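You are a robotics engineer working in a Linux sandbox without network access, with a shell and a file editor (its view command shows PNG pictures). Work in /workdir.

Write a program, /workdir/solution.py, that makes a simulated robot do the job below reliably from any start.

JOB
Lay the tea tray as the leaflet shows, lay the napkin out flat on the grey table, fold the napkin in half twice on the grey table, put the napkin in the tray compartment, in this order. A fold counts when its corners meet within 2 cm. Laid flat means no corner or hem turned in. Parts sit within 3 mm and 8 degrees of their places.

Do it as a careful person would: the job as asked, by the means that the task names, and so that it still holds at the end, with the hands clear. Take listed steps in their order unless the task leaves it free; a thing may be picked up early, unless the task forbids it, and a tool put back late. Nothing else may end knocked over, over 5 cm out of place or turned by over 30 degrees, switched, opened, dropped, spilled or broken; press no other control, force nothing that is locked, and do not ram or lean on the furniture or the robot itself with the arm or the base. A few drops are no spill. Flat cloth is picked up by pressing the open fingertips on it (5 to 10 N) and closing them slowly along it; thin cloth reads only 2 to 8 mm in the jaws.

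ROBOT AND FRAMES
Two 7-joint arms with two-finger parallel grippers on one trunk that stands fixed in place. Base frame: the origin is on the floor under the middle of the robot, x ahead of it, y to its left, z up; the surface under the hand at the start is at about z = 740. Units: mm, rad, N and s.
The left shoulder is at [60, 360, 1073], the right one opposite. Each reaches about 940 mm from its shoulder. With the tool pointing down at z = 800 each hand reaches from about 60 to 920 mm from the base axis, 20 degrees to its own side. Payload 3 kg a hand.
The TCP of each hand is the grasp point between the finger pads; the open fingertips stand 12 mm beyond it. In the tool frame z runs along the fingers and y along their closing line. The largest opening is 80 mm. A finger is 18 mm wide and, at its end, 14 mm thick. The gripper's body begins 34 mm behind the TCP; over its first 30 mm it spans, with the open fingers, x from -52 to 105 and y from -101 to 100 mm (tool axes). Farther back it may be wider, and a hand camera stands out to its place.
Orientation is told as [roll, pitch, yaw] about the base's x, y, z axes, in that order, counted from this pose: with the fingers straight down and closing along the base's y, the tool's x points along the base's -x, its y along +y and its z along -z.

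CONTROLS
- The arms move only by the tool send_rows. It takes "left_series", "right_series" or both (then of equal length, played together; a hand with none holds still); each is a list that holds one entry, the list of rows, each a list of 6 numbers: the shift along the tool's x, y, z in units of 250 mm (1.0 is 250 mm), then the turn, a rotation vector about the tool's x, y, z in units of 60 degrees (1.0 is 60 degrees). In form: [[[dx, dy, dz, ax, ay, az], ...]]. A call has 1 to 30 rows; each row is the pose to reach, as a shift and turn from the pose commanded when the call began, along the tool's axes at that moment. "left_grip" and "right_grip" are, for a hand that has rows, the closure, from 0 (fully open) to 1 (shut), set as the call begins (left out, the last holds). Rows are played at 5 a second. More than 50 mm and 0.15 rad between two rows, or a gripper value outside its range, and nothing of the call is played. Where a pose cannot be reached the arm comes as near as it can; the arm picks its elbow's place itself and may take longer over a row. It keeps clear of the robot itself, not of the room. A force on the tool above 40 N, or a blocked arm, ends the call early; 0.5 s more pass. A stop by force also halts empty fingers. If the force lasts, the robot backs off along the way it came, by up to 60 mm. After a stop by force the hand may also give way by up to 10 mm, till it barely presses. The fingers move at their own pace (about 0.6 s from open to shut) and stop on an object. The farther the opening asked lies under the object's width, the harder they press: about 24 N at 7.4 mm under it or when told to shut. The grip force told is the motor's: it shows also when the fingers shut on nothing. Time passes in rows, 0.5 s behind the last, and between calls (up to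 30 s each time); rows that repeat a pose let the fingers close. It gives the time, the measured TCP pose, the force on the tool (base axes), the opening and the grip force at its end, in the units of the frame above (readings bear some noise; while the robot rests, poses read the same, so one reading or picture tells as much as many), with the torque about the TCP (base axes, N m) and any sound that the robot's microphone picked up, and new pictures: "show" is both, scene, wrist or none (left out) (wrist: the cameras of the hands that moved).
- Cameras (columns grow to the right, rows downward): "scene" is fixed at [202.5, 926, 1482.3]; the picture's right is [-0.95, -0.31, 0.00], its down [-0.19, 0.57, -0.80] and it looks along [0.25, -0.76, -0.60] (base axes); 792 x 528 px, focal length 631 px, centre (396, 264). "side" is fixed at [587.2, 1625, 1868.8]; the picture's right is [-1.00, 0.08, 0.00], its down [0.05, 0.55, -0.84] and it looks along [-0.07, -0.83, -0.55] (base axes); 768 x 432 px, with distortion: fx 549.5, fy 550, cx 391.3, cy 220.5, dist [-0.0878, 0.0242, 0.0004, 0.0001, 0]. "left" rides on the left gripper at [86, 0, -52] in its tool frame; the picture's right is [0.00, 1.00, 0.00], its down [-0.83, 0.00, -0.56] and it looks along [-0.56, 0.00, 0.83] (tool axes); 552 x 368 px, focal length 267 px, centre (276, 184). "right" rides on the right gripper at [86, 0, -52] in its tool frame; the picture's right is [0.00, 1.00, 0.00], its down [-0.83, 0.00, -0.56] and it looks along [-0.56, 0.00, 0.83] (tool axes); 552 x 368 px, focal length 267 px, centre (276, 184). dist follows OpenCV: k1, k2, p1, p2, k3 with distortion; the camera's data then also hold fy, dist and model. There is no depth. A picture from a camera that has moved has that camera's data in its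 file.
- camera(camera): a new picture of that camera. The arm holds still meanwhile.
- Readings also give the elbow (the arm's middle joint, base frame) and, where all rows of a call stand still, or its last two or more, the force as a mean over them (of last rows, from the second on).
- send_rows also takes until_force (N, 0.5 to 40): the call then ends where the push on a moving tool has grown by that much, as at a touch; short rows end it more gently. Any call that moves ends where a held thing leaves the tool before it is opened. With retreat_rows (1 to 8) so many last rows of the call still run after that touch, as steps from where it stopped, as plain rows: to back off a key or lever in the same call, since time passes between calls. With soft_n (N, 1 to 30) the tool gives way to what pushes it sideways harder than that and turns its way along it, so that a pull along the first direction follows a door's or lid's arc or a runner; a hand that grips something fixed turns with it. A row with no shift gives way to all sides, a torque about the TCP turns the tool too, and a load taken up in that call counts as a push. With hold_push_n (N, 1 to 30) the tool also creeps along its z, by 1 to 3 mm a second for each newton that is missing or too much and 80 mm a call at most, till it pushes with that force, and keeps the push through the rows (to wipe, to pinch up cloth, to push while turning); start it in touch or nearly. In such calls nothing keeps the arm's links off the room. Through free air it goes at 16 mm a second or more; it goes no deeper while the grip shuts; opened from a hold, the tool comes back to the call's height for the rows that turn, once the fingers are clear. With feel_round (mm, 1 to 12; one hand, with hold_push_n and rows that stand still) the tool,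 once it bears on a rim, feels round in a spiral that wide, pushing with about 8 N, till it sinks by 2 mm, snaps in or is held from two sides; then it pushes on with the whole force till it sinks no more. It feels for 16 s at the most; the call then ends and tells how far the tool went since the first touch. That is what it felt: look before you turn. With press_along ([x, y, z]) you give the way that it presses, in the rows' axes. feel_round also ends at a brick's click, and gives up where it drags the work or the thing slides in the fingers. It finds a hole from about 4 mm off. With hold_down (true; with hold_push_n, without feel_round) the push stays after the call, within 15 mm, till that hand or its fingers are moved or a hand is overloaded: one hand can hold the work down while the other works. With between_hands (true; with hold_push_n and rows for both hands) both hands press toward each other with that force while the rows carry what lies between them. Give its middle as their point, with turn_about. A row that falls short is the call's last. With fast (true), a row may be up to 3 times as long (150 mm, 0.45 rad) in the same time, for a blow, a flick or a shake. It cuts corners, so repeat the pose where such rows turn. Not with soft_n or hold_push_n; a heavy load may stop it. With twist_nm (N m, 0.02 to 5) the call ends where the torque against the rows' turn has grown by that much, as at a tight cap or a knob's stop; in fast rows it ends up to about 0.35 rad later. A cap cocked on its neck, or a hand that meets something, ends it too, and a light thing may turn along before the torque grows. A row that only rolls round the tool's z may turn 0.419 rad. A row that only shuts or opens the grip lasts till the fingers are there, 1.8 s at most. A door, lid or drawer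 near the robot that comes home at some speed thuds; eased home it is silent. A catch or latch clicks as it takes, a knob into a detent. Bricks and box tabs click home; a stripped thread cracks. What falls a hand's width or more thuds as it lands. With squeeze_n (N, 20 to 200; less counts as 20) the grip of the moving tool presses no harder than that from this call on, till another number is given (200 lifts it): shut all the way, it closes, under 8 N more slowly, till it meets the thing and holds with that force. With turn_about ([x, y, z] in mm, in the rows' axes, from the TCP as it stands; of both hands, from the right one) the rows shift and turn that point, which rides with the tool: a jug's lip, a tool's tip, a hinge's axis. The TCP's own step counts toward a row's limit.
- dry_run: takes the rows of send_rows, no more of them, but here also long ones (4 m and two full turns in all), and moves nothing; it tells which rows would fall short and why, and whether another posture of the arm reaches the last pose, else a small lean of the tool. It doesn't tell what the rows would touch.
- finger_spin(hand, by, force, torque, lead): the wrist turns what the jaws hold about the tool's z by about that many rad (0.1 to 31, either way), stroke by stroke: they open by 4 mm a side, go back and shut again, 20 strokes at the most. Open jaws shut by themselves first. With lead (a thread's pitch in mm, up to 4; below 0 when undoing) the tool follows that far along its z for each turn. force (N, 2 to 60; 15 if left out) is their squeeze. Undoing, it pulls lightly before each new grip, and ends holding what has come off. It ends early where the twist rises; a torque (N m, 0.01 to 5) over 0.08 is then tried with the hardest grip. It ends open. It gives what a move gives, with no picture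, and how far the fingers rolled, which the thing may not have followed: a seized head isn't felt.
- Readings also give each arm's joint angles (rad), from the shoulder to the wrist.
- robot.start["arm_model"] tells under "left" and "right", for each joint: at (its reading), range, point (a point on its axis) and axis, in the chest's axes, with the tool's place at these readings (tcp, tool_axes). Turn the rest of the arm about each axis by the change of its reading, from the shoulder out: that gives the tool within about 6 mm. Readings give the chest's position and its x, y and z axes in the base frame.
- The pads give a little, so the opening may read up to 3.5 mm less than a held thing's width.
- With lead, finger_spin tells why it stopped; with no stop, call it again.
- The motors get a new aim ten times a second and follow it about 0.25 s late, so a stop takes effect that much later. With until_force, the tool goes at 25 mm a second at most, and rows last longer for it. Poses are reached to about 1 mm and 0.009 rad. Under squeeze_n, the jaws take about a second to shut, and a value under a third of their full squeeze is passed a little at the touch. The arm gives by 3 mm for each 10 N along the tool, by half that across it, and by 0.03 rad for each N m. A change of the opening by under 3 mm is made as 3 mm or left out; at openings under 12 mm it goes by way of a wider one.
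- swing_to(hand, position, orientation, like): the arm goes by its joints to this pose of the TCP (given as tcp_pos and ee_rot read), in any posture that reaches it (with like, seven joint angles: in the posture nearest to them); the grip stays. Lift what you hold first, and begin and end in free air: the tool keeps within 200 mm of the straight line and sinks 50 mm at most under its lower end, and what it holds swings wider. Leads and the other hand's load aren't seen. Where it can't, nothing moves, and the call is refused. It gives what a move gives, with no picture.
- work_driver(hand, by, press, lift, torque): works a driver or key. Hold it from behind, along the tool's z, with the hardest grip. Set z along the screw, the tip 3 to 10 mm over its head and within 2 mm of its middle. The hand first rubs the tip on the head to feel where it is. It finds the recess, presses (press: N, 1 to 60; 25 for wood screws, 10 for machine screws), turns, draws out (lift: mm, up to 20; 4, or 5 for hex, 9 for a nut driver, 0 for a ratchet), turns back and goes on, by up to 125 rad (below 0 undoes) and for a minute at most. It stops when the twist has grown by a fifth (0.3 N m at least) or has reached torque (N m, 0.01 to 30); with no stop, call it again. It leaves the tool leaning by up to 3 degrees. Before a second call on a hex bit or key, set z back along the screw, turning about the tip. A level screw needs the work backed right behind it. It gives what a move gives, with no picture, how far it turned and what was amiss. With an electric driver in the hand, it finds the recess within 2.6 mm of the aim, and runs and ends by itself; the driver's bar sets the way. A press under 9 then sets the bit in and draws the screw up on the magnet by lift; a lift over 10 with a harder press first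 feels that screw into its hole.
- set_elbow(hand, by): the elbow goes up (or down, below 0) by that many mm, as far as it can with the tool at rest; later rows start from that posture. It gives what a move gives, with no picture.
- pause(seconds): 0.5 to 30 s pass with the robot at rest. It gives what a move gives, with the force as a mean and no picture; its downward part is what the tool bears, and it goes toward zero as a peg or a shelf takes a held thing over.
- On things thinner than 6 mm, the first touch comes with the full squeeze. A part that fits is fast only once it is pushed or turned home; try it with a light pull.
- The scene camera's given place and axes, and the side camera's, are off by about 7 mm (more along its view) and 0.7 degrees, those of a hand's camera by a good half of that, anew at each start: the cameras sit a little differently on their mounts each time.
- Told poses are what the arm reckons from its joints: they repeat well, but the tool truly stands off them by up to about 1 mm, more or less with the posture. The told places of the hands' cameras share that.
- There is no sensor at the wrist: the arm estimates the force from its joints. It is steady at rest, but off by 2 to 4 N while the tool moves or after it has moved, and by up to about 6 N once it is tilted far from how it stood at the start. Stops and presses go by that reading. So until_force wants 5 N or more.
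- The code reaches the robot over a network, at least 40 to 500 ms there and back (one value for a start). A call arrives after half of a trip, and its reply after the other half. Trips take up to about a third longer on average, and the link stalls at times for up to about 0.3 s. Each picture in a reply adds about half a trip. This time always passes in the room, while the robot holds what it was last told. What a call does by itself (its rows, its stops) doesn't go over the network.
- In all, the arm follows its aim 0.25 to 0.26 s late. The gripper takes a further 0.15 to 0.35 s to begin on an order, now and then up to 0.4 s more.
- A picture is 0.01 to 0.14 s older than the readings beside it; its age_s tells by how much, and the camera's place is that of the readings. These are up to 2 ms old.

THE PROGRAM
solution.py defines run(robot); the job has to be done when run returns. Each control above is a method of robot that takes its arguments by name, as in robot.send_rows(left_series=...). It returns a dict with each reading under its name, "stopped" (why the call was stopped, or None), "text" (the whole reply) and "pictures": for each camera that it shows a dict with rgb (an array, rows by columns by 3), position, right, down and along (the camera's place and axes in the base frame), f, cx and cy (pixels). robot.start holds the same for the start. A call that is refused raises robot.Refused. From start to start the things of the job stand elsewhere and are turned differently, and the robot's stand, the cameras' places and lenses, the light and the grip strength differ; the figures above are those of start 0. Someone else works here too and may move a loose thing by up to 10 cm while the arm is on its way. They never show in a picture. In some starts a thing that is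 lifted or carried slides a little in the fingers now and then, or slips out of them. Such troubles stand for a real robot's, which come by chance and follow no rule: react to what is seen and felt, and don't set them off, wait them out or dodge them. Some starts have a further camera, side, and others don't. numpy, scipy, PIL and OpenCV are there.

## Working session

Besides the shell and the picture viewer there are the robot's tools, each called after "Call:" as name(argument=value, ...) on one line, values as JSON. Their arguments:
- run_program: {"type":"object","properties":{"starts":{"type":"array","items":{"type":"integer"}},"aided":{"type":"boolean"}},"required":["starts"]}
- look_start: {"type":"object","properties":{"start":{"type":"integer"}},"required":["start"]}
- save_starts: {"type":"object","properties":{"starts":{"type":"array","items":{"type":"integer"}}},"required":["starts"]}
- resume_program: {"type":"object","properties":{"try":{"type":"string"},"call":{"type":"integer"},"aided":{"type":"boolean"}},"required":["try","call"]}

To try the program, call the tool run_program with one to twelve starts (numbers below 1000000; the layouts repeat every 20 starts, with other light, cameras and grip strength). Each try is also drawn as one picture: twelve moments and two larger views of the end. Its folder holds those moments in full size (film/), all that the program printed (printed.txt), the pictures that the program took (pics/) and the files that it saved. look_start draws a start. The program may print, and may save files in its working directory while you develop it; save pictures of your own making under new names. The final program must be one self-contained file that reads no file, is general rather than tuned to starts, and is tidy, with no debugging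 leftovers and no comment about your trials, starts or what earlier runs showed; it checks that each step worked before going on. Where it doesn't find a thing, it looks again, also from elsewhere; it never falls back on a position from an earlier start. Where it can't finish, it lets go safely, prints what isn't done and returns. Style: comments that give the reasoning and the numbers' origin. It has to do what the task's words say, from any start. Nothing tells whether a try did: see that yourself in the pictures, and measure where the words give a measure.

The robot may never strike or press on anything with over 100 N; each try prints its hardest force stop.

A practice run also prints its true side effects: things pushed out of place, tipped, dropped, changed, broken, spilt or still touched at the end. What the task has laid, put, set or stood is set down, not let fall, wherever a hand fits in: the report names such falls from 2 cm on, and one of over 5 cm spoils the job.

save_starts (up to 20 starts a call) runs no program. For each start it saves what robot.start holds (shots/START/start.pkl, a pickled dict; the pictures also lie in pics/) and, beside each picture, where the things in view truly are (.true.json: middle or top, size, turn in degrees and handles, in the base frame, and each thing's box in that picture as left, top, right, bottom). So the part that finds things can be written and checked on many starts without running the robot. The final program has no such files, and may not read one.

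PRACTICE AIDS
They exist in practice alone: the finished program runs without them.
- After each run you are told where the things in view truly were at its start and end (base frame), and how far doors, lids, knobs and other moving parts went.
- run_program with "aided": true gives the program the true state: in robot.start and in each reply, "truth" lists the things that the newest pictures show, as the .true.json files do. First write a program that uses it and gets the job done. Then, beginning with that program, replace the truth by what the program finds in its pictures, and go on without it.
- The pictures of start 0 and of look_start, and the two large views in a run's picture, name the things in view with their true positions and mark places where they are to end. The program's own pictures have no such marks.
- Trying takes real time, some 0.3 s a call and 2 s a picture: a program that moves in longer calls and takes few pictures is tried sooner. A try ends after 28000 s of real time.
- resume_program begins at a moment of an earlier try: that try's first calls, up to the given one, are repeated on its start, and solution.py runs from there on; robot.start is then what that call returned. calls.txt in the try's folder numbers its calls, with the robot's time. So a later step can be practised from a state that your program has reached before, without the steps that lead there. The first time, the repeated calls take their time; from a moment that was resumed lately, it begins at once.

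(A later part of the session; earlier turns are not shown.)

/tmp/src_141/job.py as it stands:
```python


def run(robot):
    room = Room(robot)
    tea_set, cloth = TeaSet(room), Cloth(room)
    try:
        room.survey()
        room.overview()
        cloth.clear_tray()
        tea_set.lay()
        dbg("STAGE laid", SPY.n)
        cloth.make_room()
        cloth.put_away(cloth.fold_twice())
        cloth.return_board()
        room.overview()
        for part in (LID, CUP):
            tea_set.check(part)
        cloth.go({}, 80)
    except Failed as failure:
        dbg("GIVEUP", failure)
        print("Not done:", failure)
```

```bash
cd /workdir && wc -l src/*.py && cat src/cloth.py
```

```text
   531 src/cloth.py
   126 src/cloth_eye.py
   213 src/core.py
    84 src/dev.py
    28 src/job.py
   291 src/parts.py
   289 src/room.py
   328 src/see.py
   243 src/things.py
    23 src/x0.py
    84 src/x1.py
    27 src/xl.py
  2267 total


# ---------------------------------------------------------------- handling the napkin

# What a hand is to do on the table: touch `spot` with one of `yaws`, then go through `offsets`, turned by `twists`.
Task = namedtuple("Task", "spot yaws offsets twists")
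PINCH_OPENING = 43.0
GATHERS, GRIP_AT = ((43, 29), (64, 30)), 11
ANY_YAW = np.radians(np.arange(0, 360, 30))
LOOKS = 36
SKEW = 8.0  # the most that the diagonals may differ: folded, the corners miss each other by half of that
# Hanging cloth is laid down through these points (ahead, height). They keep the hand 135 mm, half the
# napkin less what is in the fingers, from where the hem lands, so that the cloth is always drawn and never pushed.
FIRST_LANDING = [(-140, 165), (-80, 105), (40, 55), (70, 15)]
SWEEP = [(101, 11), (114, 4), (122, -1)]  # then the rear fingers lay the standing crease over
SECOND_LANDING = [(-190, 170), (-85, 105), (20, 50), (45, 15)]
STOWING = [(-115, 295), (-92, 175), (-30, 110), (39, 55), (64, 32), (60, 14), (54, 8)]
BITE = 48  # so far in from the folded napkin's tip, both of the open fingers stand on cloth
# A tucked edge is led through these points (inward, height): up till a flap of 40 mm hangs free, down so that it trails, and back.
PEELING = vec((0, 0), (0, 30), (15, 75), (68, 34), (98, 18), (0, 12))
PUSH, FIRM = 8.0, 15.0  # the task gives 5 to 10 N; to draw a fold evenly, each of the two fingertips needs that much
ARMS_APART = 28.0  # nearer than this, the robot stops its arms
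PRESS_FROM = 345.0  # nearer to its shoulder than this an arm is so stiff that a pressing hand bounces


def touching(spot, yaw, lean):
    """The tool's pose at which the fingertips just touch cloth on the table at `spot`."""
    R = attitude(yaw, lean)
    return drawn_back(Pose(at(spot, TABLE + 1.6 + 9 * abs(R[2, 0])), R), TIP)


def hovering(hand, point, yaw, lean):
    """The same raised by the point's z; the higher it is, the more the hand may lean to stay within reach."""
    outward = unit((point - SHOULDER[hand])[:2])
    poses = [shifted(touching(point, yaw, lean + more * outward), point[2] * UP)
             for more in (0, -0.15, 0.15, -0.3, 0.3, -0.45) if abs(more) <= abs(point[2]) / 300]
    return next((pose for pose in poses if comfort(hand, pose) > 0.15), poses[0])


def fingertips(pose):
    return drawn_back(pose, -TIP).p[:2]


def stroke(spot, shift, yaws=ANY_YAW, twist=0.0, height=0.0):
    return Task(spot, yaws, at(np.linspace(0 * shift, shift, 4), height), np.linspace(0, twist, 4))


def facing(way):
    """The two yaws at which the fingers close across `way`."""
    return bearing(way) + vec(0, np.pi)


def hoist(spots, lead, twist, goal, landing, rise=165):
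    """Tasks that lift cloth held at `spots`, turn it by `twist` on the way to `goal`, and lay it down there.

    lead: the way, before that turn, in which the hands go as they lay it down.
    """
    middle, way = spots.mean(0), heading(bearing(lead) + twist)
    down = [goal - at(middle, TABLE) + at(ahead * way, height) for ahead, height in landing]
    offsets = vec(0 * UP, 30 * UP, *np.linspace(rise * UP, down[0], 4), *down[1:])
    turns = twist * np.clip((np.arange(len(offsets)) - 2) / 3, 0, 1)
    return [Task(spot, facing(across(lead)), offsets + [(turn(angle * UP) - np.eye(3)) @ at(spot - middle, 0) for angle in turns], turns)
            for spot in spots]


class Cloth:
    def __init__(self, room):
        self.room = room
        self.place = self.board_home = None
        self.apart = ARMS_APART  # for the second fold
        self.doubts = {}  # by the number of folds: what was not found as exact as the task asks

    def choose_place(self, with_board=True):
        """Chooses a clear square for the napkin, not too near either shoulder nor too far, and gives the room round it."""
        room, middles = self.room, self.room.chart.points[::2, ::2].reshape(-1, 2)
        hems = middles[:, None] + np.vstack([np.linspace(*ends, 22) for _, _, ends in sides(vec(1, 1) * NAPKIN / 2)])[:, :2]
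        things = [(room.tray, TRAY_HALF), (room.leaflet, LEAFLET_HALF)] + with_board * [(room.board, BOARD_HALF)]
        margin = np.min([outside(*thing, hems) for thing in things] + [-outside(room.table, TABLE_HALF, hems)], (0, 2))
        reach = norm(hems[:, :, None] - vec(*SHOULDER.values())[:, :2])
        best = np.argmax(np.minimum(margin, 25) + 0.1 * np.minimum(margin, 50) - 0.02 * reach.max((1, 2))
                         + 0.2 * np.minimum(reach.min((1, 2)), PRESS_FROM) - np.maximum(reach.max((1, 2)), 1000))
        self.place = middles[best]
        dbg("PLACE", self.place, margin[best])
        return margin[best]

    def look(self):
        """The napkin from four places: what stands up hides something else from each."""
        room, views = self.room, []
        for x in (self.place[0] - 180, min(self.place[0] + 50, 560)):
            ahead = self.place[0] + 40 - x  # aimed beyond the middle, which puts the fingers beyond the far hem
            poses = {hand: max((eye_pose(at(self.place + vec(40, aside * SIDE[hand]), TABLE), np.hypot(ahead, 370), tilt=np.arctan2(ahead, 370))
                                for aside in (175, 205, 235)), key=lambda pose: min(comfort(hand, pose), 0.2)) for hand in HANDS}
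            room.move({hand: [pose, pose] for hand, pose in poses.items()}) if views else self.go(poses, 80)
            views += [room.look(hand) for hand in HANDS]
        sheet = Sheet(views, self.place)
        dbg(seen(sheet))
        return sheet

    def go(self, goals, opening):
        """Both hands through free air, in the order that keeps the arms farthest apart; one may have to step aside first."""
        room = self.room
        goals = {hand: goals.get(hand, LOOKOUT[hand]) for hand in HANDS}

        def crowding(legs):
            poses, total = {hand: room.pose(hand) for hand in HANDS}, 0
            for hand, goal in legs:
                for poses[hand] in between(hand, poses[hand], goal, (0.2, 0.4, 0.6, 0.8)):
                    total += 10 + max(100 - arm_gap(poses, 80), 0) ** 2
                poses[hand] = goal
            return total

        plans = [[*aside, (hand, goals[hand]), (other, goals[other])]
                 for hand, other in OTHER.items() for aside in ([], [(other, LOOKOUT[other])])]
        for hand, goal in min(plans, key=crowding):
            room.go(hand, goal, opening=opening)

    def postures(self, hand, task, opening, lean, obstacles):
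        """The ways in which a hand can do a task, each with its merit: upright and at ease is best."""
        if any(norm(task.spot + offset[:2] - SHOULDER[hand][:2]) < PRESS_FROM for offset in task.offsets if offset[2] == 0):
            return
        pitches = vec(0, 0.13, -0.13, 0.28, -0.28, -0.36, 0.5)  # farther back, the camera meets the table
        for yaw, pitch in itertools.product(task.yaws, pitches[abs(pitches) <= lean]):
            path = [hovering(hand, at(task.spot, 0) + offset, angle, pitch * heading(angle))
                    for offset, angle in zip(task.offsets, yaw + task.twists)]
            ease = min(comfort(hand, pose) for pose in path + [shifted(path[k], 137 * UP) for k in (0, -1)])
            if ease > 0 and (room := min(clearance(pose, opening, obstacles) for pose in path)) > 6:
                yield min(ease, 0.7) + min(room, 20) / 20 - 4 * pitch ** 2 - 0.05 * yaw_and_lean(hand, path[1])[2], path

    def stance(self, tasks, opening, leans=(0.5, 0.5), apart=ARMS_APART, mind_board=True):
        """For one or two tasks, the hands that do them and their paths; None if the arms cannot.

        leans: how far the left and the right hand may lean.
        """
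        plans, obstacles = [], self.room.obstacles("napkin")
        if mind_board:
            obstacles = np.vstack([obstacles, apply(self.room.board, at(grid(BOARD_HALF, 8), BOARD_TOP))])
        for hands in itertools.permutations(HANDS, len(tasks)):
            options = [list(self.postures(hand, task, opening, leans[HANDS.index(hand)], obstacles)) for hand, task in zip(hands, tasks)]
            if len(tasks) == 1:
                plans += [(merit, {hands[0]: path}) for merit, path in sorted(options[0], key=first)[-8:]
                          if all(arm_gap({**LOOKOUT, hands[0]: pose}, opening) > apart for pose in path)]
            elif all(options):
                # Camera and wrist turn away from the other hand, by more and more till the arms are clear.
                aways = [at(unit(way * unit(tasks[0].spot - tasks[1].spot) + vec(0, 0.7 * SIDE[hand])), 0) for hand, way in zip(hands, (1, -1))]
                for urges in itertools.product((0.2, 1.2, 2.6, 12), repeat=2):
                    chosen = [max(own, key=lambda option: option[0] + away @ option[1][1].R @ vec(0.2, 0, -urge))
                              for own, away, urge in zip(options, aways, urges)]
                    paths = {hand: path for hand, (_, path) in zip(hands, chosen)}
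                    gap = min(arm_gap(dict(zip(hands, poses)), opening) for poses in zip(*paths.values()))
                    crossed = max(right.p[1] - left.p[1] for left, right in zip(paths[LEFT], paths[RIGHT]))
                    if gap > apart and crossed < 170:  # farther crossed, the forearms meet
                        plans.append((sum(map(first, chosen)) + min(gap, 60) / 100, paths))
        return best_of(plans) if plans else None

    def approach(self, paths, opening):
        """To 4 mm above the start of the paths; the fingers get a second to set themselves."""
        self.go({hand: shifted(path[0], 85 * UP) for hand, path in paths.items()}, None)
        if not self.room.move({hand: [shifted(path[0], z * UP) for z in (85, 85, 85, 25, 4)] for hand, path in paths.items()}, opening=opening):
            raise Failed("the hands do not get down to the napkin")

    def press(self, paths, push):
        room = self.room
        room.move({hand: shifted(path[0], -2 * UP) for hand, path in paths.items()}, step=2)
        if max(room.force(hand)[2] for hand in paths) > 25:  # 2 mm into the table make 6 N
            raise Failed("something is in the way of the hand")
        for _ in range(3):
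            room.rest(paths, 3, hold_push_n=push)
            if all(room.force(hand)[2] > push - 2.5 for hand in paths):
                break

    def gather(self, paths, opening, push):
        for _ in range(3):  # a bounce of the arm halts the fingers part of the way
            self.press(paths, push)
            if self.room.rest(paths, 2, opening=opening, hold_push_n=push):
                break

    def pinch(self, paths, opening, push=PUSH):
        self.approach(paths, opening)
        self.gather(paths, 0, push)

    def pinch_double(self, paths):
        """Takes up two plies, one within the other. Shut at one go, the fingers would crumple the lower ply or lose it."""
        room = self.room
        for wide, narrow in GATHERS:  # the first stroke creases both plies, the second raises the crease
            room.rest(paths, 3, opening=wide)
            self.gather(paths, narrow, FIRM)
            room.move({hand: [shifted(room.pose(hand), z * UP) for z in (2, 4, 6, 9, 14)] for hand in paths})
        room.move({hand: [shifted(path[0], GRIP_AT * UP)] * 2 for hand, path in paths.items()})
        room.rest(paths, 4, opening=0)

    def rise(self):
        """Slowly off the cloth, so that the arm does not spring aside as it is relieved."""
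        room = self.room
        if low := {hand: room.pose(hand) for hand in HANDS if room.pose(hand).p[2] < TABLE + 80}:
            room.move({hand: [shifted(pose, z * UP) for z in (1, 2, 3, 4, 6, 15, 45, 90)] for hand, pose in low.items()})

    def attempt(self, action, *arguments):
        """An action whose outcome the next look will tell."""
        try:
            action(*arguments)
        except Failed as failure:
            dbg("FAILED", failure)
            pass
        self.rise()

    def withdraw(self):
        if self.room.board:  # without the survey, the hands have not left the free air
            self.rise()
            self.go({}, 80)

    # ------------------------------------------------------------ making room

    def clear_tray(self):
        """Draws the heap aside if part of it lies on the tray, in the way of the tea set."""
        tray = self.room.tray
        self.choose_place(with_board=False)
        for _ in range(4):
            sheet = self.look()
            gaps = outside(tray, TRAY_HALF, sheet.outline)
            dbg("CLEAR", gaps.min())
            spots = sheet.chart.points[(sheet.depth > 12) & (outside(tray, TRAY_HALF, sheet.chart.points) > 40)]
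            if gaps.min() > 0 or not len(spots):
                return
            spot = spots[norm(spots - sheet.outline[gaps.argmin()]).argmin()]
            if paths := self.stance([stroke(spot, (45 - gaps.min()) * unit(self.place - tray.p[:2]))], 0):
                self.attempt(self.drag, paths, 0)

    def make_room(self):
        """Pushes the emptied board aside if the napkin, with a finger's width round it, has no room otherwise."""
        if self.choose_place() < 20:
            self.choose_place(with_board=False)
            board = self.board_home = self.room.board
            way = board.R[:, 1] * np.sign(board.R[:2, 1] @ (board.p[:2] - self.place))
            square = self.place + grid(vec(1, 1) * NAPKIN / 2, 10)[:, :2]
            self.push_board(board.p + way * next(
                (by for by in range(10, 140, 5) if outside(shifted(board, by * way), BOARD_HALF, square).min() > 30), 140))

    def push_board(self, goal):
        """By the middle of a long side, with the fingers far apart so that it does not turn."""
        room, board = self.room, self.room.board
        way = board.R[:2, 1] * np.sign(board.R[:, 1] @ (goal - board.p))
        start, end = (point[:2] - (BOARD_HALF[1] + 9 + gap) * way for point, gap in ((board.p, 10), (goal, 0)))
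        if paths := self.stance([stroke(start, end - start, facing(way), height=1)], 80, mind_board=False):
            [(hand, path)] = paths.items()
            self.approach(paths, 80)
            room.move({hand: [path[0], path[-1]]}, step=5, until_force=15)
            expected = shifted(board, at(way * ((fingertips(room.pose(hand)) - start) @ way - 10), 0))
            room.shift([hand], at(-5 * way, 0))
            self.rise()
            room.board = fit(room.look_round(hand, expected.p, 270), expected, board_edges, LEVEL, (9, 6, 3))
            dbg("BOARD", goal, expected.p, off("board", room.board))

    def return_board(self):
        for _ in range(3):
            if not self.board_home or norm(self.room.board.p - self.board_home.p) < 15:
                return
            self.push_board(self.board_home.p)
< truncated lines 272-313 >
...tward, and brings the edge back low."""
        self.pinch(paths, opening)
        self.carry({hand: path[:-1] for hand, path in paths.items()}, opening)
        dbg(pic(self.room, max(paths), 'peel'))
        self.room.move({hand: path[-1] for hand, path in paths.items()}, step=15)
        self.smooth({hand: path[0] for hand, path in paths.items()}, opening)

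    def pulls(self, sheet):
        """Ways to pull one or two corners toward their places: see spread()."""
        tips, inward, sure = map(np.array, zip(*sheet.handles))
        wanted = self.place + DIAGONALS * NAPKIN / 2 - tips
        # A corner is pulled outward, to within 50 degrees: dragged more sideways, it goes under the rest.
        outward = bearing(tips - sheet.middle)
        ways = heading(outward + np.clip(wrap(bearing(wanted) - outward), -0.9, 0.9))
        buried = sure * np.maximum(165 - norm(tips - sheet.middle), 0)  # close to the heap, it would be covered next
        steps = ways * np.clip(np.sum(wanted * ways, 1), buried, 100)[:, None]
        for which in [*itertools.combinations(range(4), 1), *itertools.combinations(range(4), 2)]:
            which = list(which)
            for share in (1, 0.5):
                shifts, gain = np.zeros((4, 2)), 0
                shifts[which] = share * steps[which]
                if len(which) == 2:
                    (a, b), (new_a, new_b) = tips[which], (tips + shifts)[which]
                    now, then, along = norm(b - a), norm(new_b - new_a), unit(new_b - new_a)
                    # Less cloth lies between corners that are only folds, and a taut diagonal draws up a ridge.
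                    doubt = np.sum(1 - sure[which])
                    full = NAPKIN * 2 ** 0.5 - 10 - 35 * doubt if which[1] - which[0] == 2 else NAPKIN + 6 - 20 * doubt
                    span = min(max(then, now + 30), now + 150, max(full, now))
                    slack = abs(span - then) / 2
                    slide = np.clip((wanted - shifts)[which].mean(0) @ along, -slack, slack)
                    shifts[which] += along * (slide + vec(-0.5, 0.5) * (span - then))[:, None]
                    gain = span - now
                gain += 0.3 * np.sum(norm(wanted) - norm(wanted - shifts)) + 5 * share * buried[which].sum()
                new = tips + shifts
                twists = wrap(bearing(unit(np.roll(new, 1, 0) - new) + unit(np.roll(new, -1, 0) - new)) - bearing(inward))
                twists = np.clip(twists, -norm(shifts) / 70, norm(shifts) / 70)
                yield gain, self.drag, tuple(which), [stroke(sheet.foothold(tips[k]), shifts[k], twist=twists[k]) for k in which], 0

    def remedies(self, sheet, flaws):
        """Ways to mend the worst flaw of each corner and side: see spread().

        Pictures hardly tell a pleat from a flap on top or one beneath, so the remedies for all three take turns.
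        """
        table = self.room.table
        if abs(sheet.skew) > SKEW:
            ends = sheet.tips[int(sheet.skew > 0)::2]
            for inset in (20, 60, 100):
                yield min(abs(sheet.skew), 20) - inset / 100, self.drag, "square", [
                    stroke(sheet.foothold(end - inset * way), way * min(abs(sheet.skew) / 4 + 3, 14))
                    for end, way in zip(ends, unit(ends - ends[::-1]))], 0
        for part in range(8):
            own = [flaw for flaw in flaws if round(bearing(flaw.spot - sheet.middle) / (np.pi / 4)) % 8 == part]
            if not own:
                continue
            most = max(flaw.width for flaw in own)
            # Where a pleat is deepest it may cover the hem, and the finger would pin it; then its shallower end has to do.
            for share, depth in ((1, 12), (0.65, 3), (0.35, 3)) if most > 5 else ():
                _, width, spot, outward = min(own, key=lambda flaw: abs(flaw.width - share * most))
                ends = spot, spot - (NAPKIN - width) * outward
                yield 10 * share + most / 2, self.drag, ("pleat", abs(outward).argmax(), share), [
                    stroke(sheet.foothold(end, depth), way * outward * np.clip(width / 2 + 5, 5, 25)) for end, way in zip(ends, (1, -1))], 0
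            hem, _, spot, outward = max(own, key=first)
            if hem <= 7:
                continue
            yield 15 + hem / 2, self.skim, part, [stroke(sheet.foothold(spot - 40 * outward), 70 * outward, facing(outward), height=3)], 0
            way = unit(spot - sheet.middle)
            yield 8 + hem / 2, self.tweak, part, [stroke(sheet.foothold(spot, 28), 0 * way, facing(way))], PINCH_OPENING
            if most > 15:
                _, _, edge, normal = max(own, key=lambda flaw: flaw.width)
                yield hem / 2 + min(most, 40) / 3, self.unfurl, part, [Task(
                    sheet.foothold(edge, 28), facing(across(normal)), PEELING @ vec(at(-normal, 0), UP), np.zeros(len(PEELING)))], PINCH_OPENING
            if way[0] < -0.55:
                grip = vec(spot[0] + 65, 0.3 * spot[1] + 0.7 * sheet.middle[1])
                to_edge = local(table, at(grip, TABLE))[0] + TABLE_HALF[0]
                yield 25 + hem / 2, self.scrape, part, [stroke(grip, vec(15 - to_edge, 0), facing(vec(1, 0)))], 80

    def spread(self):
        """Does the most promising thing, looks again, and so on till the napkin lies flat in its place.

        A choice is: its gain (about the mm of cloth it may win), its action, what it is aimed at, its tasks and the opening.
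        """
        tried, best, stalled = Counter(), 0, 0
        self.doubts = {}
        for left in reversed(range(LOOKS)):
            sheet = self.look()
            flaws = list(sheet.flaws())
            dbg("FLAWS", [(int(f.hem), int(f.width), *f.spot.astype(int).tolist()) for f in sorted(flaws, key=lambda f: -max(f[:2]))[:12:4]], len(flaws))
            astray = norm(self.place + DIAGONALS * NAPKIN / 2 - sheet.tips).max()
            dbg("STATE skew", sheet.skew, "astray", astray, "stalled", stalled)
            # A hem that only curls up cannot be pressed flat, and takes up to 10 mm; one that is turned in takes 13 or more.
            missing = max((max(flaw.hem, flaw.width - 2) for flaw in flaws), default=0)
            if sheet.spread > 0.98 and missing <= min(7 + stalled / 2, 10.5):
                if astray < 30 + stalled and abs(sheet.skew) < SKEW + 3 * tried[self.drag, "square"]:
                    return sheet
            if not left:
                break
            better = sheet.spread > best + 0.015
            best, stalled = (sheet.spread, 0) if better else (best, stalled + 1)
            choices = [*self.pulls(sheet), *(self.remedies(sheet, flaws) if sheet.spread > max(0.8 - 0.04 * stalled, 0.6) else [])]
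            # What has been tried yields to the other choices for a while, and for longer if it has not helped.
            tried = Counter({key: count * (0.6 if key[0] == self.drag and better else 0.9) for key, count in tried.items()})
            for gain, action, aim, tasks, opening in sorted(choices, key=lambda choice: -choice[0] * 0.35 ** tried[choice[1:3]]):
                if paths := self.stance(tasks, opening):
                    break
                dbg("  nostance", action.__name__, aim, gain)
            else:
                break
            dbg("DO", action.__name__, aim, gain, list(paths), [(t.spot.round().tolist(), t.offsets[-1, :2].round().tolist()) for t in tasks])
            tried[action, aim] += 1.4
            self.attempt(action, paths, opening)
        if sheet.spread < 0.95:
            raise Failed("the napkin does not lie flat")
        self.doubts[0] = "a hem of the napkin stayed turned in"
        return sheet

    # ------------------------------------------------------------ folding

    def carry(self, paths, opening):
        """Takes the pinched cloth along the paths; if a hand has missed it, puts it back as it was."""
        room = self.room
        room.move({hand: path[1] for hand, path in paths.items()}, step=15)
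        if min(room.width(hand) for hand in paths) < 0.8:
            self.smooth({hand: path[0] for hand, path in paths.items()}, opening)
            raise Failed("the fingers have missed the napkin")
        dbg(pic(room, max(paths), 'lift'))
        room.move({hand: path[2] for hand, path in paths.items()}, step=20)
        dbg(pic(room, max(paths), 'hang'))
        if not room.move({hand: path[3:] for hand, path in paths.items()}, step=20):
            room.move({hand: path[-1] for hand, path in paths.items()}, step=20, until_force=10)

    def smooth(self, poses, opening):
        """Undoes a pinch: the fingers press the cloth down and spread it as they open."""
        self.room.move({hand: [shifted(pose, z * UP) for z in (8, 6, 4, 2, 0)] for hand, pose in poses.items()}, step=15)
        self.room.rest(poses, 4, hold_push_n=FIRM)
        self.room.rest(poses, 6, opening=opening, hold_push_n=FIRM)

    def first_fold(self, sheet):
        """Lifts the cloth by the ends of the fold, so that its halves hang together, and lays it down trailing.

        The hands work close together only side by side, so for the second fold the cloth is turned as it hangs.
        """
        line = sheet.within(sheet.mirror_line(2))
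        lead, insets = across(line[1] - line[0]), (0, 35, 70)
        # Beside the tea set or under its shoulder a hand has to move in from the hem.
        for a, b, twist, back, aside in itertools.product(insets, insets, (-1.1, -0.9), (20, 55), (40, 15, 60, -10)):
            # A little nearer than its place, or its far end would meet the leaflet, but not under the left shoulder.
            goal = vec(max(self.place[0] - back, 455), self.place[1] - aside)
            paths = self.stance(hoist(line[[a, -1 - b]], lead, twist, at(goal, TABLE), FIRST_LANDING + SWEEP), PINCH_OPENING)
            # It lands with the ends of the next fold 64 mm behind the goal and 72 ahead of it, give or take 15.
            if paths and self.plan_second(goal + np.outer((-79, 57), heading(bearing(lead) + twist)), [0]):
                break
        else:
            raise Failed("the hands cannot get at the fold")
        dbg("FOLD 1 lean", [round(norm(yaw_and_lean(h, paths[h][0])[1]), 2) for h in HANDS], twist, a, b, back, aside)
        self.pinch(paths, PINCH_OPENING, FIRM)
        dbg(shut(self.room, paths, line[0], lead))
        self.carry({hand: path[:-len(SWEEP)] for hand, path in paths.items()}, PINCH_OPENING)
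        dbg(setattr(SPY, 'lead', heading(bearing(lead) + twist)))
        self.room.rest(paths, 2, opening=30)
        self.room.move({hand: path[-len(SWEEP):] + path[-1:] for hand, path in paths.items()}, step=5)

    def plan_second(self, ends, leans):
        """Paths for the second fold. The right hand is at the open hems, where a leaning finger may miss the lower ply."""
        lead = across(unit(ends[1] - ends[0]))
        twist = wrap(bearing(-self.room.leaflet.R[:, 0]) - bearing(lead))
        for lean, aside, back in itertools.product(leans, (50, 0), (20, 50)):
            goal = vec(max(self.place[0] - back, 440), self.place[1] - np.clip(self.place[1], -aside, aside), TABLE)
            if paths := self.stance(hoist(ends + 1.5 * lead, lead, twist, goal, SECOND_LANDING), GATHERS[-1][0], (0.5, lean), self.apart):
                return paths
        return None

    def second_fold(self, sheet):
        """As the first, and laid down toward the robot, which leaves the napkin's four corners at the far right."""
        room, edges = self.room, np.roll(sheet.tips, -1, 0) - sheet.tips
        line = sheet.within(sheet.mirror_line(np.argmax(edges[:, 0] * norm(edges))))
        if not (paths := self.plan_second(line[[0, -1]], (0, 0.13, 0.28))):
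            raise Failed("the hands cannot get at the fold")
        dbg("FOLD 2 lean", [round(norm(yaw_and_lean(h, paths[h][0])[1]), 2) for h in HANDS], "len", len(line))
        try:
            self.approach(paths, PINCH_OPENING)
        except Failed:
            self.apart = arm_gap({hand: path[0] for hand, path in paths.items()}, PINCH_OPENING) + 8
            raise
        self.pinch_double(paths)
        dbg(shut(self.room, paths, line[0], across(line[1] - line[0])))
        self.carry(paths, GATHERS[-1][0])
        dbg(setattr(SPY, 'lead', -room.leaflet.R[:2, 0]))
        dbg(pic(room, RIGHT, 'down'))
        room.rest(paths, 3, opening=60)

    def stow(self, sheet):
        """Takes it by its four corners together, for hanging free they would part, and lays it in the compartment trailing."""
        room, tip = self.room, max(sheet.frame, key=lambda corner: corner @ DIAGONALS[3])
        lead = unit(tip - sheet.frame.mean(0))
        for twist in sorted(wrap(bearing(room.tray.R[:, 0]) + bearing(DIAGONALS) - bearing(lead)), key=abs):
            [task] = hoist((tip - BITE * lead)[None], lead, twist, apply(room.tray, COMPARTMENT), STOWING, STOWING[0][1])
            if paths := self.stance([task._replace(yaws=facing(lead))], 80, (0.13, 0.13)):
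                break
        else:
            raise Failed("no hand gets from the napkin to the compartment")
        dbg("STOW", twist, list(paths))
        self.pinch(paths, 80, FIRM)
        dbg(pic(room, max(paths), 'shut'))
        self.carry({hand: path[:-1] for hand, path in paths.items()}, 80)
        dbg(setattr(SPY, 'lead', heading(bearing(SPY.lead) + twist)))
        self.smooth({hand: shifted(path[-1], -STOWING[-1][1] * UP) for hand, path in paths.items()}, 76)

    def stowed(self):
        room, middle = self.room, apply(self.room.tray, COMPARTMENT)
        self.go({}, 80)
        try:
            sheet = Sheet(room.look_round(RIGHT, middle, 250), middle[:2], middle[2])
        except Failed:
            return False
        dbg(seen(sheet, 2), sheet.size)
        beyond = outside(Pose(middle, room.tray.R), COMPARTMENT_HALF, np.vstack([sheet.middle, sheet.outline]))
        if beyond[0] < 0 and (beyond.max() > 2 * TRAY_WALL or sheet.excess(2) > 20):
            self.doubts[3] = "the napkin does not lie neatly in the compartment"
        return beyond[0] < 0

    def fold_and_stow(self):
        """Takes the step that the napkin's shape calls for; if it has lost its shape, it is laid flat anew."""
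        steps, folds, sheet = (self.first_fold, self.second_fold, self.stow), 0, None
        for _ in range(8):
            self.attempt(steps[folds], sheet if folds else self.spread())
            if folds == 2 and self.stowed():
                return
            sheet = self.look()
            folds = next((count for count in (folds + 1, folds) if count in FOLDED and sheet.excess(count) < np.inf), 0)
            dbg("SHAPE", folds, sheet.size, sheet.mask.sum() / sheet.size.prod())
            if folds and sheet.excess(folds) > 20:
                self.doubts[folds] = f"the corners of fold {folds} are over 2 cm apart"
        raise Failed(("the napkin is not folded", "the napkin is folded only once", "the napkin is not in the compartment")[folds])
```

```bash
cd /workdir && cat src/cloth_eye.py && cat src/job.py && cat src/dev.py
```

```text
# ---------------------------------------------------------------- seeing the napkin

NAPKIN, PITCH = 315.0, 52.5  # length of its sides, and the distance between its pale stripes
FOLDED = {1: vec(163, 326), 2: vec(163, 163)}  # drawn quite smooth, the sides are 326 mm long
Flaw = namedtuple("Flaw", "hem width spot outward")
DIAGONALS = vec([1, 1], [-1, 1], [-1, -1], [1, -1])  # far left, near left, near right, far right
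Corner = namedtuple("Corner", "tip inward sure")


def line_through(points):
    """A point and the direction of the best line through these points, and how far they stray from it."""
    middle = points.mean(0)
    _, spread, axes = np.linalg.svd(points - middle, full_matrices=False)
    return middle, axes[0] * np.sign(axes[0] @ (points[-1] - points[0])), spread[1] / np.sqrt(len(points))


class Sheet:
    """The napkin as it lies, from views on either side of it."""

    def __init__(self, views, middle, ground=TABLE):
        self.level = ground + 1
        self.chart = chart = Chart(middle, vec(330, 380), 1.0)
        yellow = [chart.lay(view, view.colour("yellow"), self.level) for view in views]
        # What stands up shows at a different place in each view, so only what all of them show is under the cloth.
        mask = grown(grown(mean_seen(np.where(np.isnan(yellow), np.nan, np.greater(yellow, 0.5))) > 0.9, 7), -7)
        contours = cv2.findContours(mask.astype(np.uint8), cv2.RETR_EXTERNAL, cv2.CHAIN_APPROX_NONE)[0]
        if max(map(cv2.contourArea, contours), default=0) < 0.05 * NAPKIN ** 2:  # a heap covers a quarter
            raise Failed("the napkin is not to be seen")
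        contour = max(contours, key=cv2.contourArea)
        self.mask = cv2.drawContours(np.zeros(mask.shape, np.uint8), [contour], 0, 1, -1) > 0
        ring = ndimage.gaussian_filter1d(contour[:, 0, ::-1] * chart.cell + chart.origin, 1.5, axis=0, mode="wrap")
        walked = np.cumsum(norm(ring - np.roll(ring, 1, 0)))
        self.outline = np.column_stack([np.interp(np.arange(1, walked[-1]), walked, column) for column in ring.T])  # anticlockwise, 1 mm apart
        self.spread = self.mask.sum() * (chart.cell / NAPKIN) ** 2
        self.middle = chart.points[self.mask].mean(0)
        self.views = views = [view for view in views if view.shows(at(self.middle, self.level))] or views
        self.plain = [np.nanpercentile(chart.lay(view, view.saturation, self.level)[self.mask], 60) for view in views]
        self.depth = ndimage.distance_transform_edt(self.mask)
        self.handles = self.find_handles()
        self.tips = vec(*(corner.tip for corner in self.handles))
        self.skew = norm(self.tips[0] - self.tips[2]) - norm(self.tips[1] - self.tips[3])
        frame = cv2.minAreaRect(self.outline.astype(np.float32))
        self.frame, self.size = cv2.boxPoints(frame).astype(float), np.sort(frame[1])

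    def excess(self, folds):
        """How much broader or longer it is than a napkin folded exactly; infinite if it has another shape altogether."""
        excess = self.size - FOLDED[folds]
        return excess.max() if abs(excess).max() < 40 and self.mask.sum() > 0.78 * self.size.prod() else np.inf

    def paleness(self, points, outward):
        """0 on plain yellow, 0.5 on a stripe and 1 on the table, in the two views taken farthest `outward`."""
        points = at(points, self.level)
        order = sorted(zip(self.views, self.plain), key=lambda pair: (
            pair[0].shows(points).mean() > 0.9, pair[0].camera.p[:2] @ outward), reverse=True)
        return np.array([np.clip(1 - sample(view.saturation, view.project(points)) / plain, 0, 1) for view, plain in order[:2]])

    def corner_at(self, index):
        """The corner that the outline makes here, and how sure it is that this is one of the napkin's own.

        Those are square and plain, and along their hems the first stripe comes after a whole pitch.
        """
        tip = self.outline[index]
        ahead, back = (line_through(self.outline.take(index + way * np.arange(3, 18), 0, mode="wrap"))[1] for way in (1, -1))
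        angle = (bearing(back) - bearing(ahead)) % (2 * np.pi)
        inward, striped, plain = heading(bearing(ahead) + angle / 2), [], []
        for way in (1, -1):
            start, along, stray = line_through(self.outline.take(index + way * np.arange(8, 48), 0, mode="wrap"))
            within, start = way * across(along), start + along * ((tip - start) @ along)
            hem = self.paleness(start + np.arange(9, 60)[:, None, None] * along + vec(9, 11, 13)[:, None] * within, -within).mean(-1).min(0)
            striped.append(np.clip((hem[36:].max() - hem[:29].max()) / 0.3, -1, 1) * np.clip(2.5 - stray, 0, 1))
            cell = self.paleness(start + box(range(9, 30, 2), range(9, 20, 2)) @ vec(along, within), -along - within)
            plain.append(np.clip(1.5 - cell.max(1).min() / 0.25, 0, 1))
        sure = np.max(np.multiply(striped, plain) * np.minimum(1 + np.flip(striped), 1)) * np.clip((2.35 - angle) / 0.45, 0, 1)
        return Corner(tip, inward, max(sure, 0.6 * np.clip((1.45 - angle) / 0.3, 0, 1)))

    def corners(self):
        """Where the outline turns most sharply, anticlockwise."""
        ahead, back = (bearing(np.roll(self.outline, -14 * way, 0) - self.outline) for way in (1, -1))
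        angles = (back - ahead) % (2 * np.pi)
        sharpest = angles == ndimage.minimum_filter1d(angles, 25, mode="wrap")
        return [self.corner_at(index) for index in np.flatnonzero(sharpest & (angles < 2.95))]

    def find_handles(self):
        """Four corners to spread it by, in the order of DIAGONALS: those that span most, by preference its own."""
        corners = self.corners()
        tips, _, sure = map(np.array, zip(*corners))
        fours = np.array(list(itertools.combinations(range(len(corners)), 4)))
        a, b, c, d = tips[fours.T]
        four = fours[np.argmax(np.sum(across(c - a) * (d - b), 1) * np.prod(1 + 0.6 * sure[fours], 1))]
        four = max((np.roll(four, k) for k in range(4)), key=lambda order: np.sum(tips[order] * DIAGONALS))
        return [corners[k] for k in four]

    def foothold(self, point, depth=12):
        """The nearest spot that is at least `depth` within the outline."""
        spots = self.chart.points[self.depth > depth]
        return spots[norm(spots - point).argmin()]

    def mirror_line(self, side):
        """Points, 1 mm apart, along the fold that halves the side after corner `side`."""
        a, b, c, d = np.roll(self.tips, -side, 0)
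        breadth, length = a + d - b - c, c + d - a - b
        line = unit(norm(length) * length - norm(breadth) * across(breadth))
        return self.tips.mean(0) + np.arange(-200, 200)[:, None] * line

    def within(self, line):
        """The points of a line at which a finger, 18 mm wide, stands wholly on the cloth."""
        return line[self.chart.read(self.depth, line) > 11]

    def flaws(self):
        """Places on the outline where cloth is missing: between the hem and its first stripe, or from the width."""
        depths = np.arange(-40, 400)
        for a, b, c, d in (np.roll(self.tips, -side, 0) for side in range(4)):
            steps = np.arange(4, max(norm(b - a) - 3, 5), 3)
            shares = steps[:, None] / norm(b - a)
            ways = unit((1 - shares) * (d - a) + shares * (c - b))
            strip = (a + shares * (b - a))[:, None] + depths[:, None] * ways[:, None]
            cloth = self.chart.read(self.mask, strip) > 0.5
            pale = ndimage.uniform_filter(self.paleness(strip[:, :180], -ways.mean(0)).mean(0), (7, 3), mode="nearest")
            edges = np.minimum(cloth.argmax(1), 110)
            hems = PITCH - 15 - vec(*(profile[edge + 15:edge + 64].argmax() for profile, edge in zip(pale, edges)))
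            hems -= np.clip(np.percentile(hems, 30), -3, 3)  # the pattern is 2.5 mm off the napkin's middle
            widths = (NAPKIN - len(depths) + edges + cloth[:, ::-1].argmax(1)) * (np.minimum(steps, steps[::-1]) > 30)
            yield from (Flaw(hem, width, points[edge], -way)
                        for hem, width, points, edge, way in zip(hems, widths, strip, edges, ways) if hem > 7 or width > 9)


# ---------------------------------------------------------------- the job


def work(room, tea_set, cloth):
    room.survey()
    room.overview()
    cloth.clear_tray()
    tea_set.lay()
    dbg("STAGE laid", SPY.n)
    cloth.make_room()
    cloth.fold_and_stow()
    tea_set.look_over()


def run(robot):
    room = Room(robot)
    tea_set, cloth = TeaSet(room), Cloth(room)
    # However far the work gets, the hands then set down what they hold, put the board back and get clear.
    for step in (lambda: work(room, tea_set, cloth), tea_set.put_aside, cloth.return_board, cloth.withdraw):
        try:
            step()
        except (Failed, robot.Refused) as failure:
            dbg("GIVEUP", failure)
            print("Not done, nor what comes after it:", failure)
    for doubt in cloth.doubts.values():
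        print("Not done exactly:", doubt)

# ---- dev harness
import pickle as _pk, time as _tm, traceback as _tb
np.set_printoptions(suppress=True,precision=1,linewidth=220)
_out=open('out.txt','w')
def dbg(*a):
    _out.write(' '.join(('%.3g'%x if abs(x)<100 else '%.1f'%x) if isinstance(x,(float,np.floating)) else str(x) for x in a)+'\n'); _out.flush()
class Spy:
    def __init__(s,robot):
        s._r=robot; s.Refused=robot.Refused; s.log=[]; s.n=0; s.tag=''; s.truth={}
        s.start=robot.start
        if 'left_tcp_pos' not in s.start: s.start=robot.pause(seconds=0.5); s.n+=1
        s.state=s.start; s._t(s.start); s.t0=_tm.time(); s.tl=_tm.process_time()
    def _t(s,r):
        for t in r.get('truth') or []: s.truth[t['name']]=t
    def __getattr__(s,name):
        f=getattr(s._r,name)
        def g(**k):
            cpu=_tm.process_time()-s.tl
            try: r=f(**k)
            except s.Refused as e:
                s.n+=1; dbg('  #%d'%s.n,name,'REFUSED',str(e)[:300]); s.tl=_tm.process_time(); raise
            s.n+=1; s._t(r)
            if 'clock' in r: s.state={a:b for a,b in r.items() if a not in('pictures','truth','text')}
            txt=''
            if 'clock' in r:
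                for h in HANDS:
                    if h+'_series' in k or k.get('hand')==h or name=='pause':
                        txt+=' %s%s%s w%.1f F%s'%(h[0].upper(),np.round(r[h+'_tcp_pos'],1).tolist(),np.round(r[h+'_ee_rot'],2).tolist(),r[h+'_width'],r.get(h+'_mean force',r[h+'_force']))
                txt=txt.replace(', ',',')+' t%.1f'%r['clock']
            ex={a:b for a,b in k.items() if 'series' not in a and a not in('position','orientation')}
            bad={a:b for a,b in r.items() if 'reach' in a or 'short' in a or 'sound' in a or 'heard' in a or 'micro' in a}
            dbg('  #%d'%s.n,name,ex or '',txt,r['stopped'] or '',bad or '','rt%.0f'%(_tm.time()-s.t0),'cpu%.1f'%cpu if cpu>.5 else '')
            for c,p in (r.get('pictures') or {}).items():
                s.log.append(('#%d %s'%(s.n,s.tag),{'pictures':{c:p},'state':s.state,'truth':r.get('truth')}))
            s.tl=_tm.process_time()
            return r
        return g
    def nap(s):
        t=s.truth['napkin']; c=np.array(t['own_corners'])
        dbg('NAP',c.astype(int).tolist(),t['lies_open'],t['top_z'],norm(c-np.roll(c,-1,0)),{k:v for k,v in t.items() if k not in('name','centre','corners','own_corners','lies_open','top_z','box')} or ''); return c
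_run=run
def run(robot):
    global SPY
    SPY=Spy(robot)
    try: _run(SPY)
    except Exception:
        dbg(_tb.format_exc()); print(_tb.format_exc()[-80:])
    finally: _pk.dump(SPY.log,open('log.pkl','wb'))
_NAMES={'teapot':'clay teapot','infuser':'tea infuser','lid':'teapot lid','saucer':'cup saucer','cup':'tea cup','tray':'tea tray','board':'white parts board','table':'grey table','leaflet':'leaflet'}
def off(thing,pose):
    if pose is None: return 'none'
    n=thing if isinstance(thing,str) else thing.name; t=SPY.truth.get(_NAMES[n])
    c=pose.p if isinstance(thing,str) else apply(pose,thing.middle)
    y=np.degrees(bearing(pose.R[:,0])); tl=np.degrees(tilt_of(pose))
    if not t: return '@%s y%.0f t%.0f'%(c,y,tl)
    e=c-vec(*t.get('centre',t.get('top')))
    return '@%s err%s'%(c.round().astype(int),e[:2] if isinstance(thing,str) else e)+(' y%.1f/%.0f'%(y,t['yaw']) if n in('teapot','tray','leaflet') else '')+('' if isinstance(thing,str) else ' t%.1f/%.0f'%(tl,t['tilt']))

import os as _os
START=int(_os.getcwd().split('start')[-1]) if 'start' in _os.getcwd() else 0
VARIANT=START//20%2
_NS=[0]
def seen(s,k=4):
    for i in range(1,k+1): SPY.log[-i]=(SPY.log[-i][0].strip()+' top%d.'%_NS[0],SPY.log[-i][1])
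    dbg('SEE',_NS[0],'call',SPY.n,'spread',s.spread,[(k.tip.round().astype(int).tolist(),round(float(k.sure),2)) for k in s.handles]); _NS[0]+=1
    if 'napkin' in SPY.truth:
        c=SPY.last=SPY.nap()
        if 'lead' in SPY.__dict__: dbg(rel())
    return ''
def rel():
    c=np.array(SPY.truth['napkin']['own_corners']); lead=SPY.lead; d=c[:,:2]-c[:,:2].mean(0); D=norm(c[:,None]-c)
    if D.max()>250: return 'REL1 %s %s'%tuple((vec(-lead,across(lead))@(c[a]-c[b])[:2]).round().astype(int).tolist() for a,b in(((1,0),(2,3)) if D[0,1]<D[0,3] else ((3,0),(2,1))))
    if c[:,2].mean()>760 or SPY.truth['napkin']['top_z']>870: return 'HANG %s'%(SPY.truth['napkin']['top_z']-c[:,2]).astype(int).tolist()
    return 'REL back %s side %s max %.0f top %.0f open %s'%((-d@lead).round().astype(int).tolist(),(d@across(lead)).round().astype(int).tolist(),D.max(),SPY.truth['napkin']['top_z'],SPY.truth['napkin']['lies_open'])
def pic(room,h,tag):
    if not SPY.truth or 'lead' not in SPY.__dict__: return ''
    SPY.tag=tag; room.robot.camera(camera=h); SPY.tag=''
    return 'PIC %s w %s %s'%(tag,room.width(h),rel())
def shut(room,paths,spot,lead):
    SPY.lead=lead; [pic(room,h,'shut') for h in paths]
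    d=(np.array(SPY.truth['napkin']['own_corners'])-SPY.last)[:,:2] if SPY.truth else np.zeros((4,2))
    dbg('SHUT0',((SPY.last[:,:2]-fingertips(min((room.pose(h) for h in paths),key=lambda p:norm(p.p-SPY.last.mean(0)))))@lead).round().astype(int).tolist()) if SPY.truth else 0
    return 'SHUT %s off %s w %s draw %s lat %s'%([h[0] for h in paths],[round(float((fingertips(room.pose(h))-spot)@lead),1) for h in paths],[room.width(h) for h in paths],(d@lead).round().astype(int).tolist(),(d@across(lead)).round().astype(int).tolist())
```

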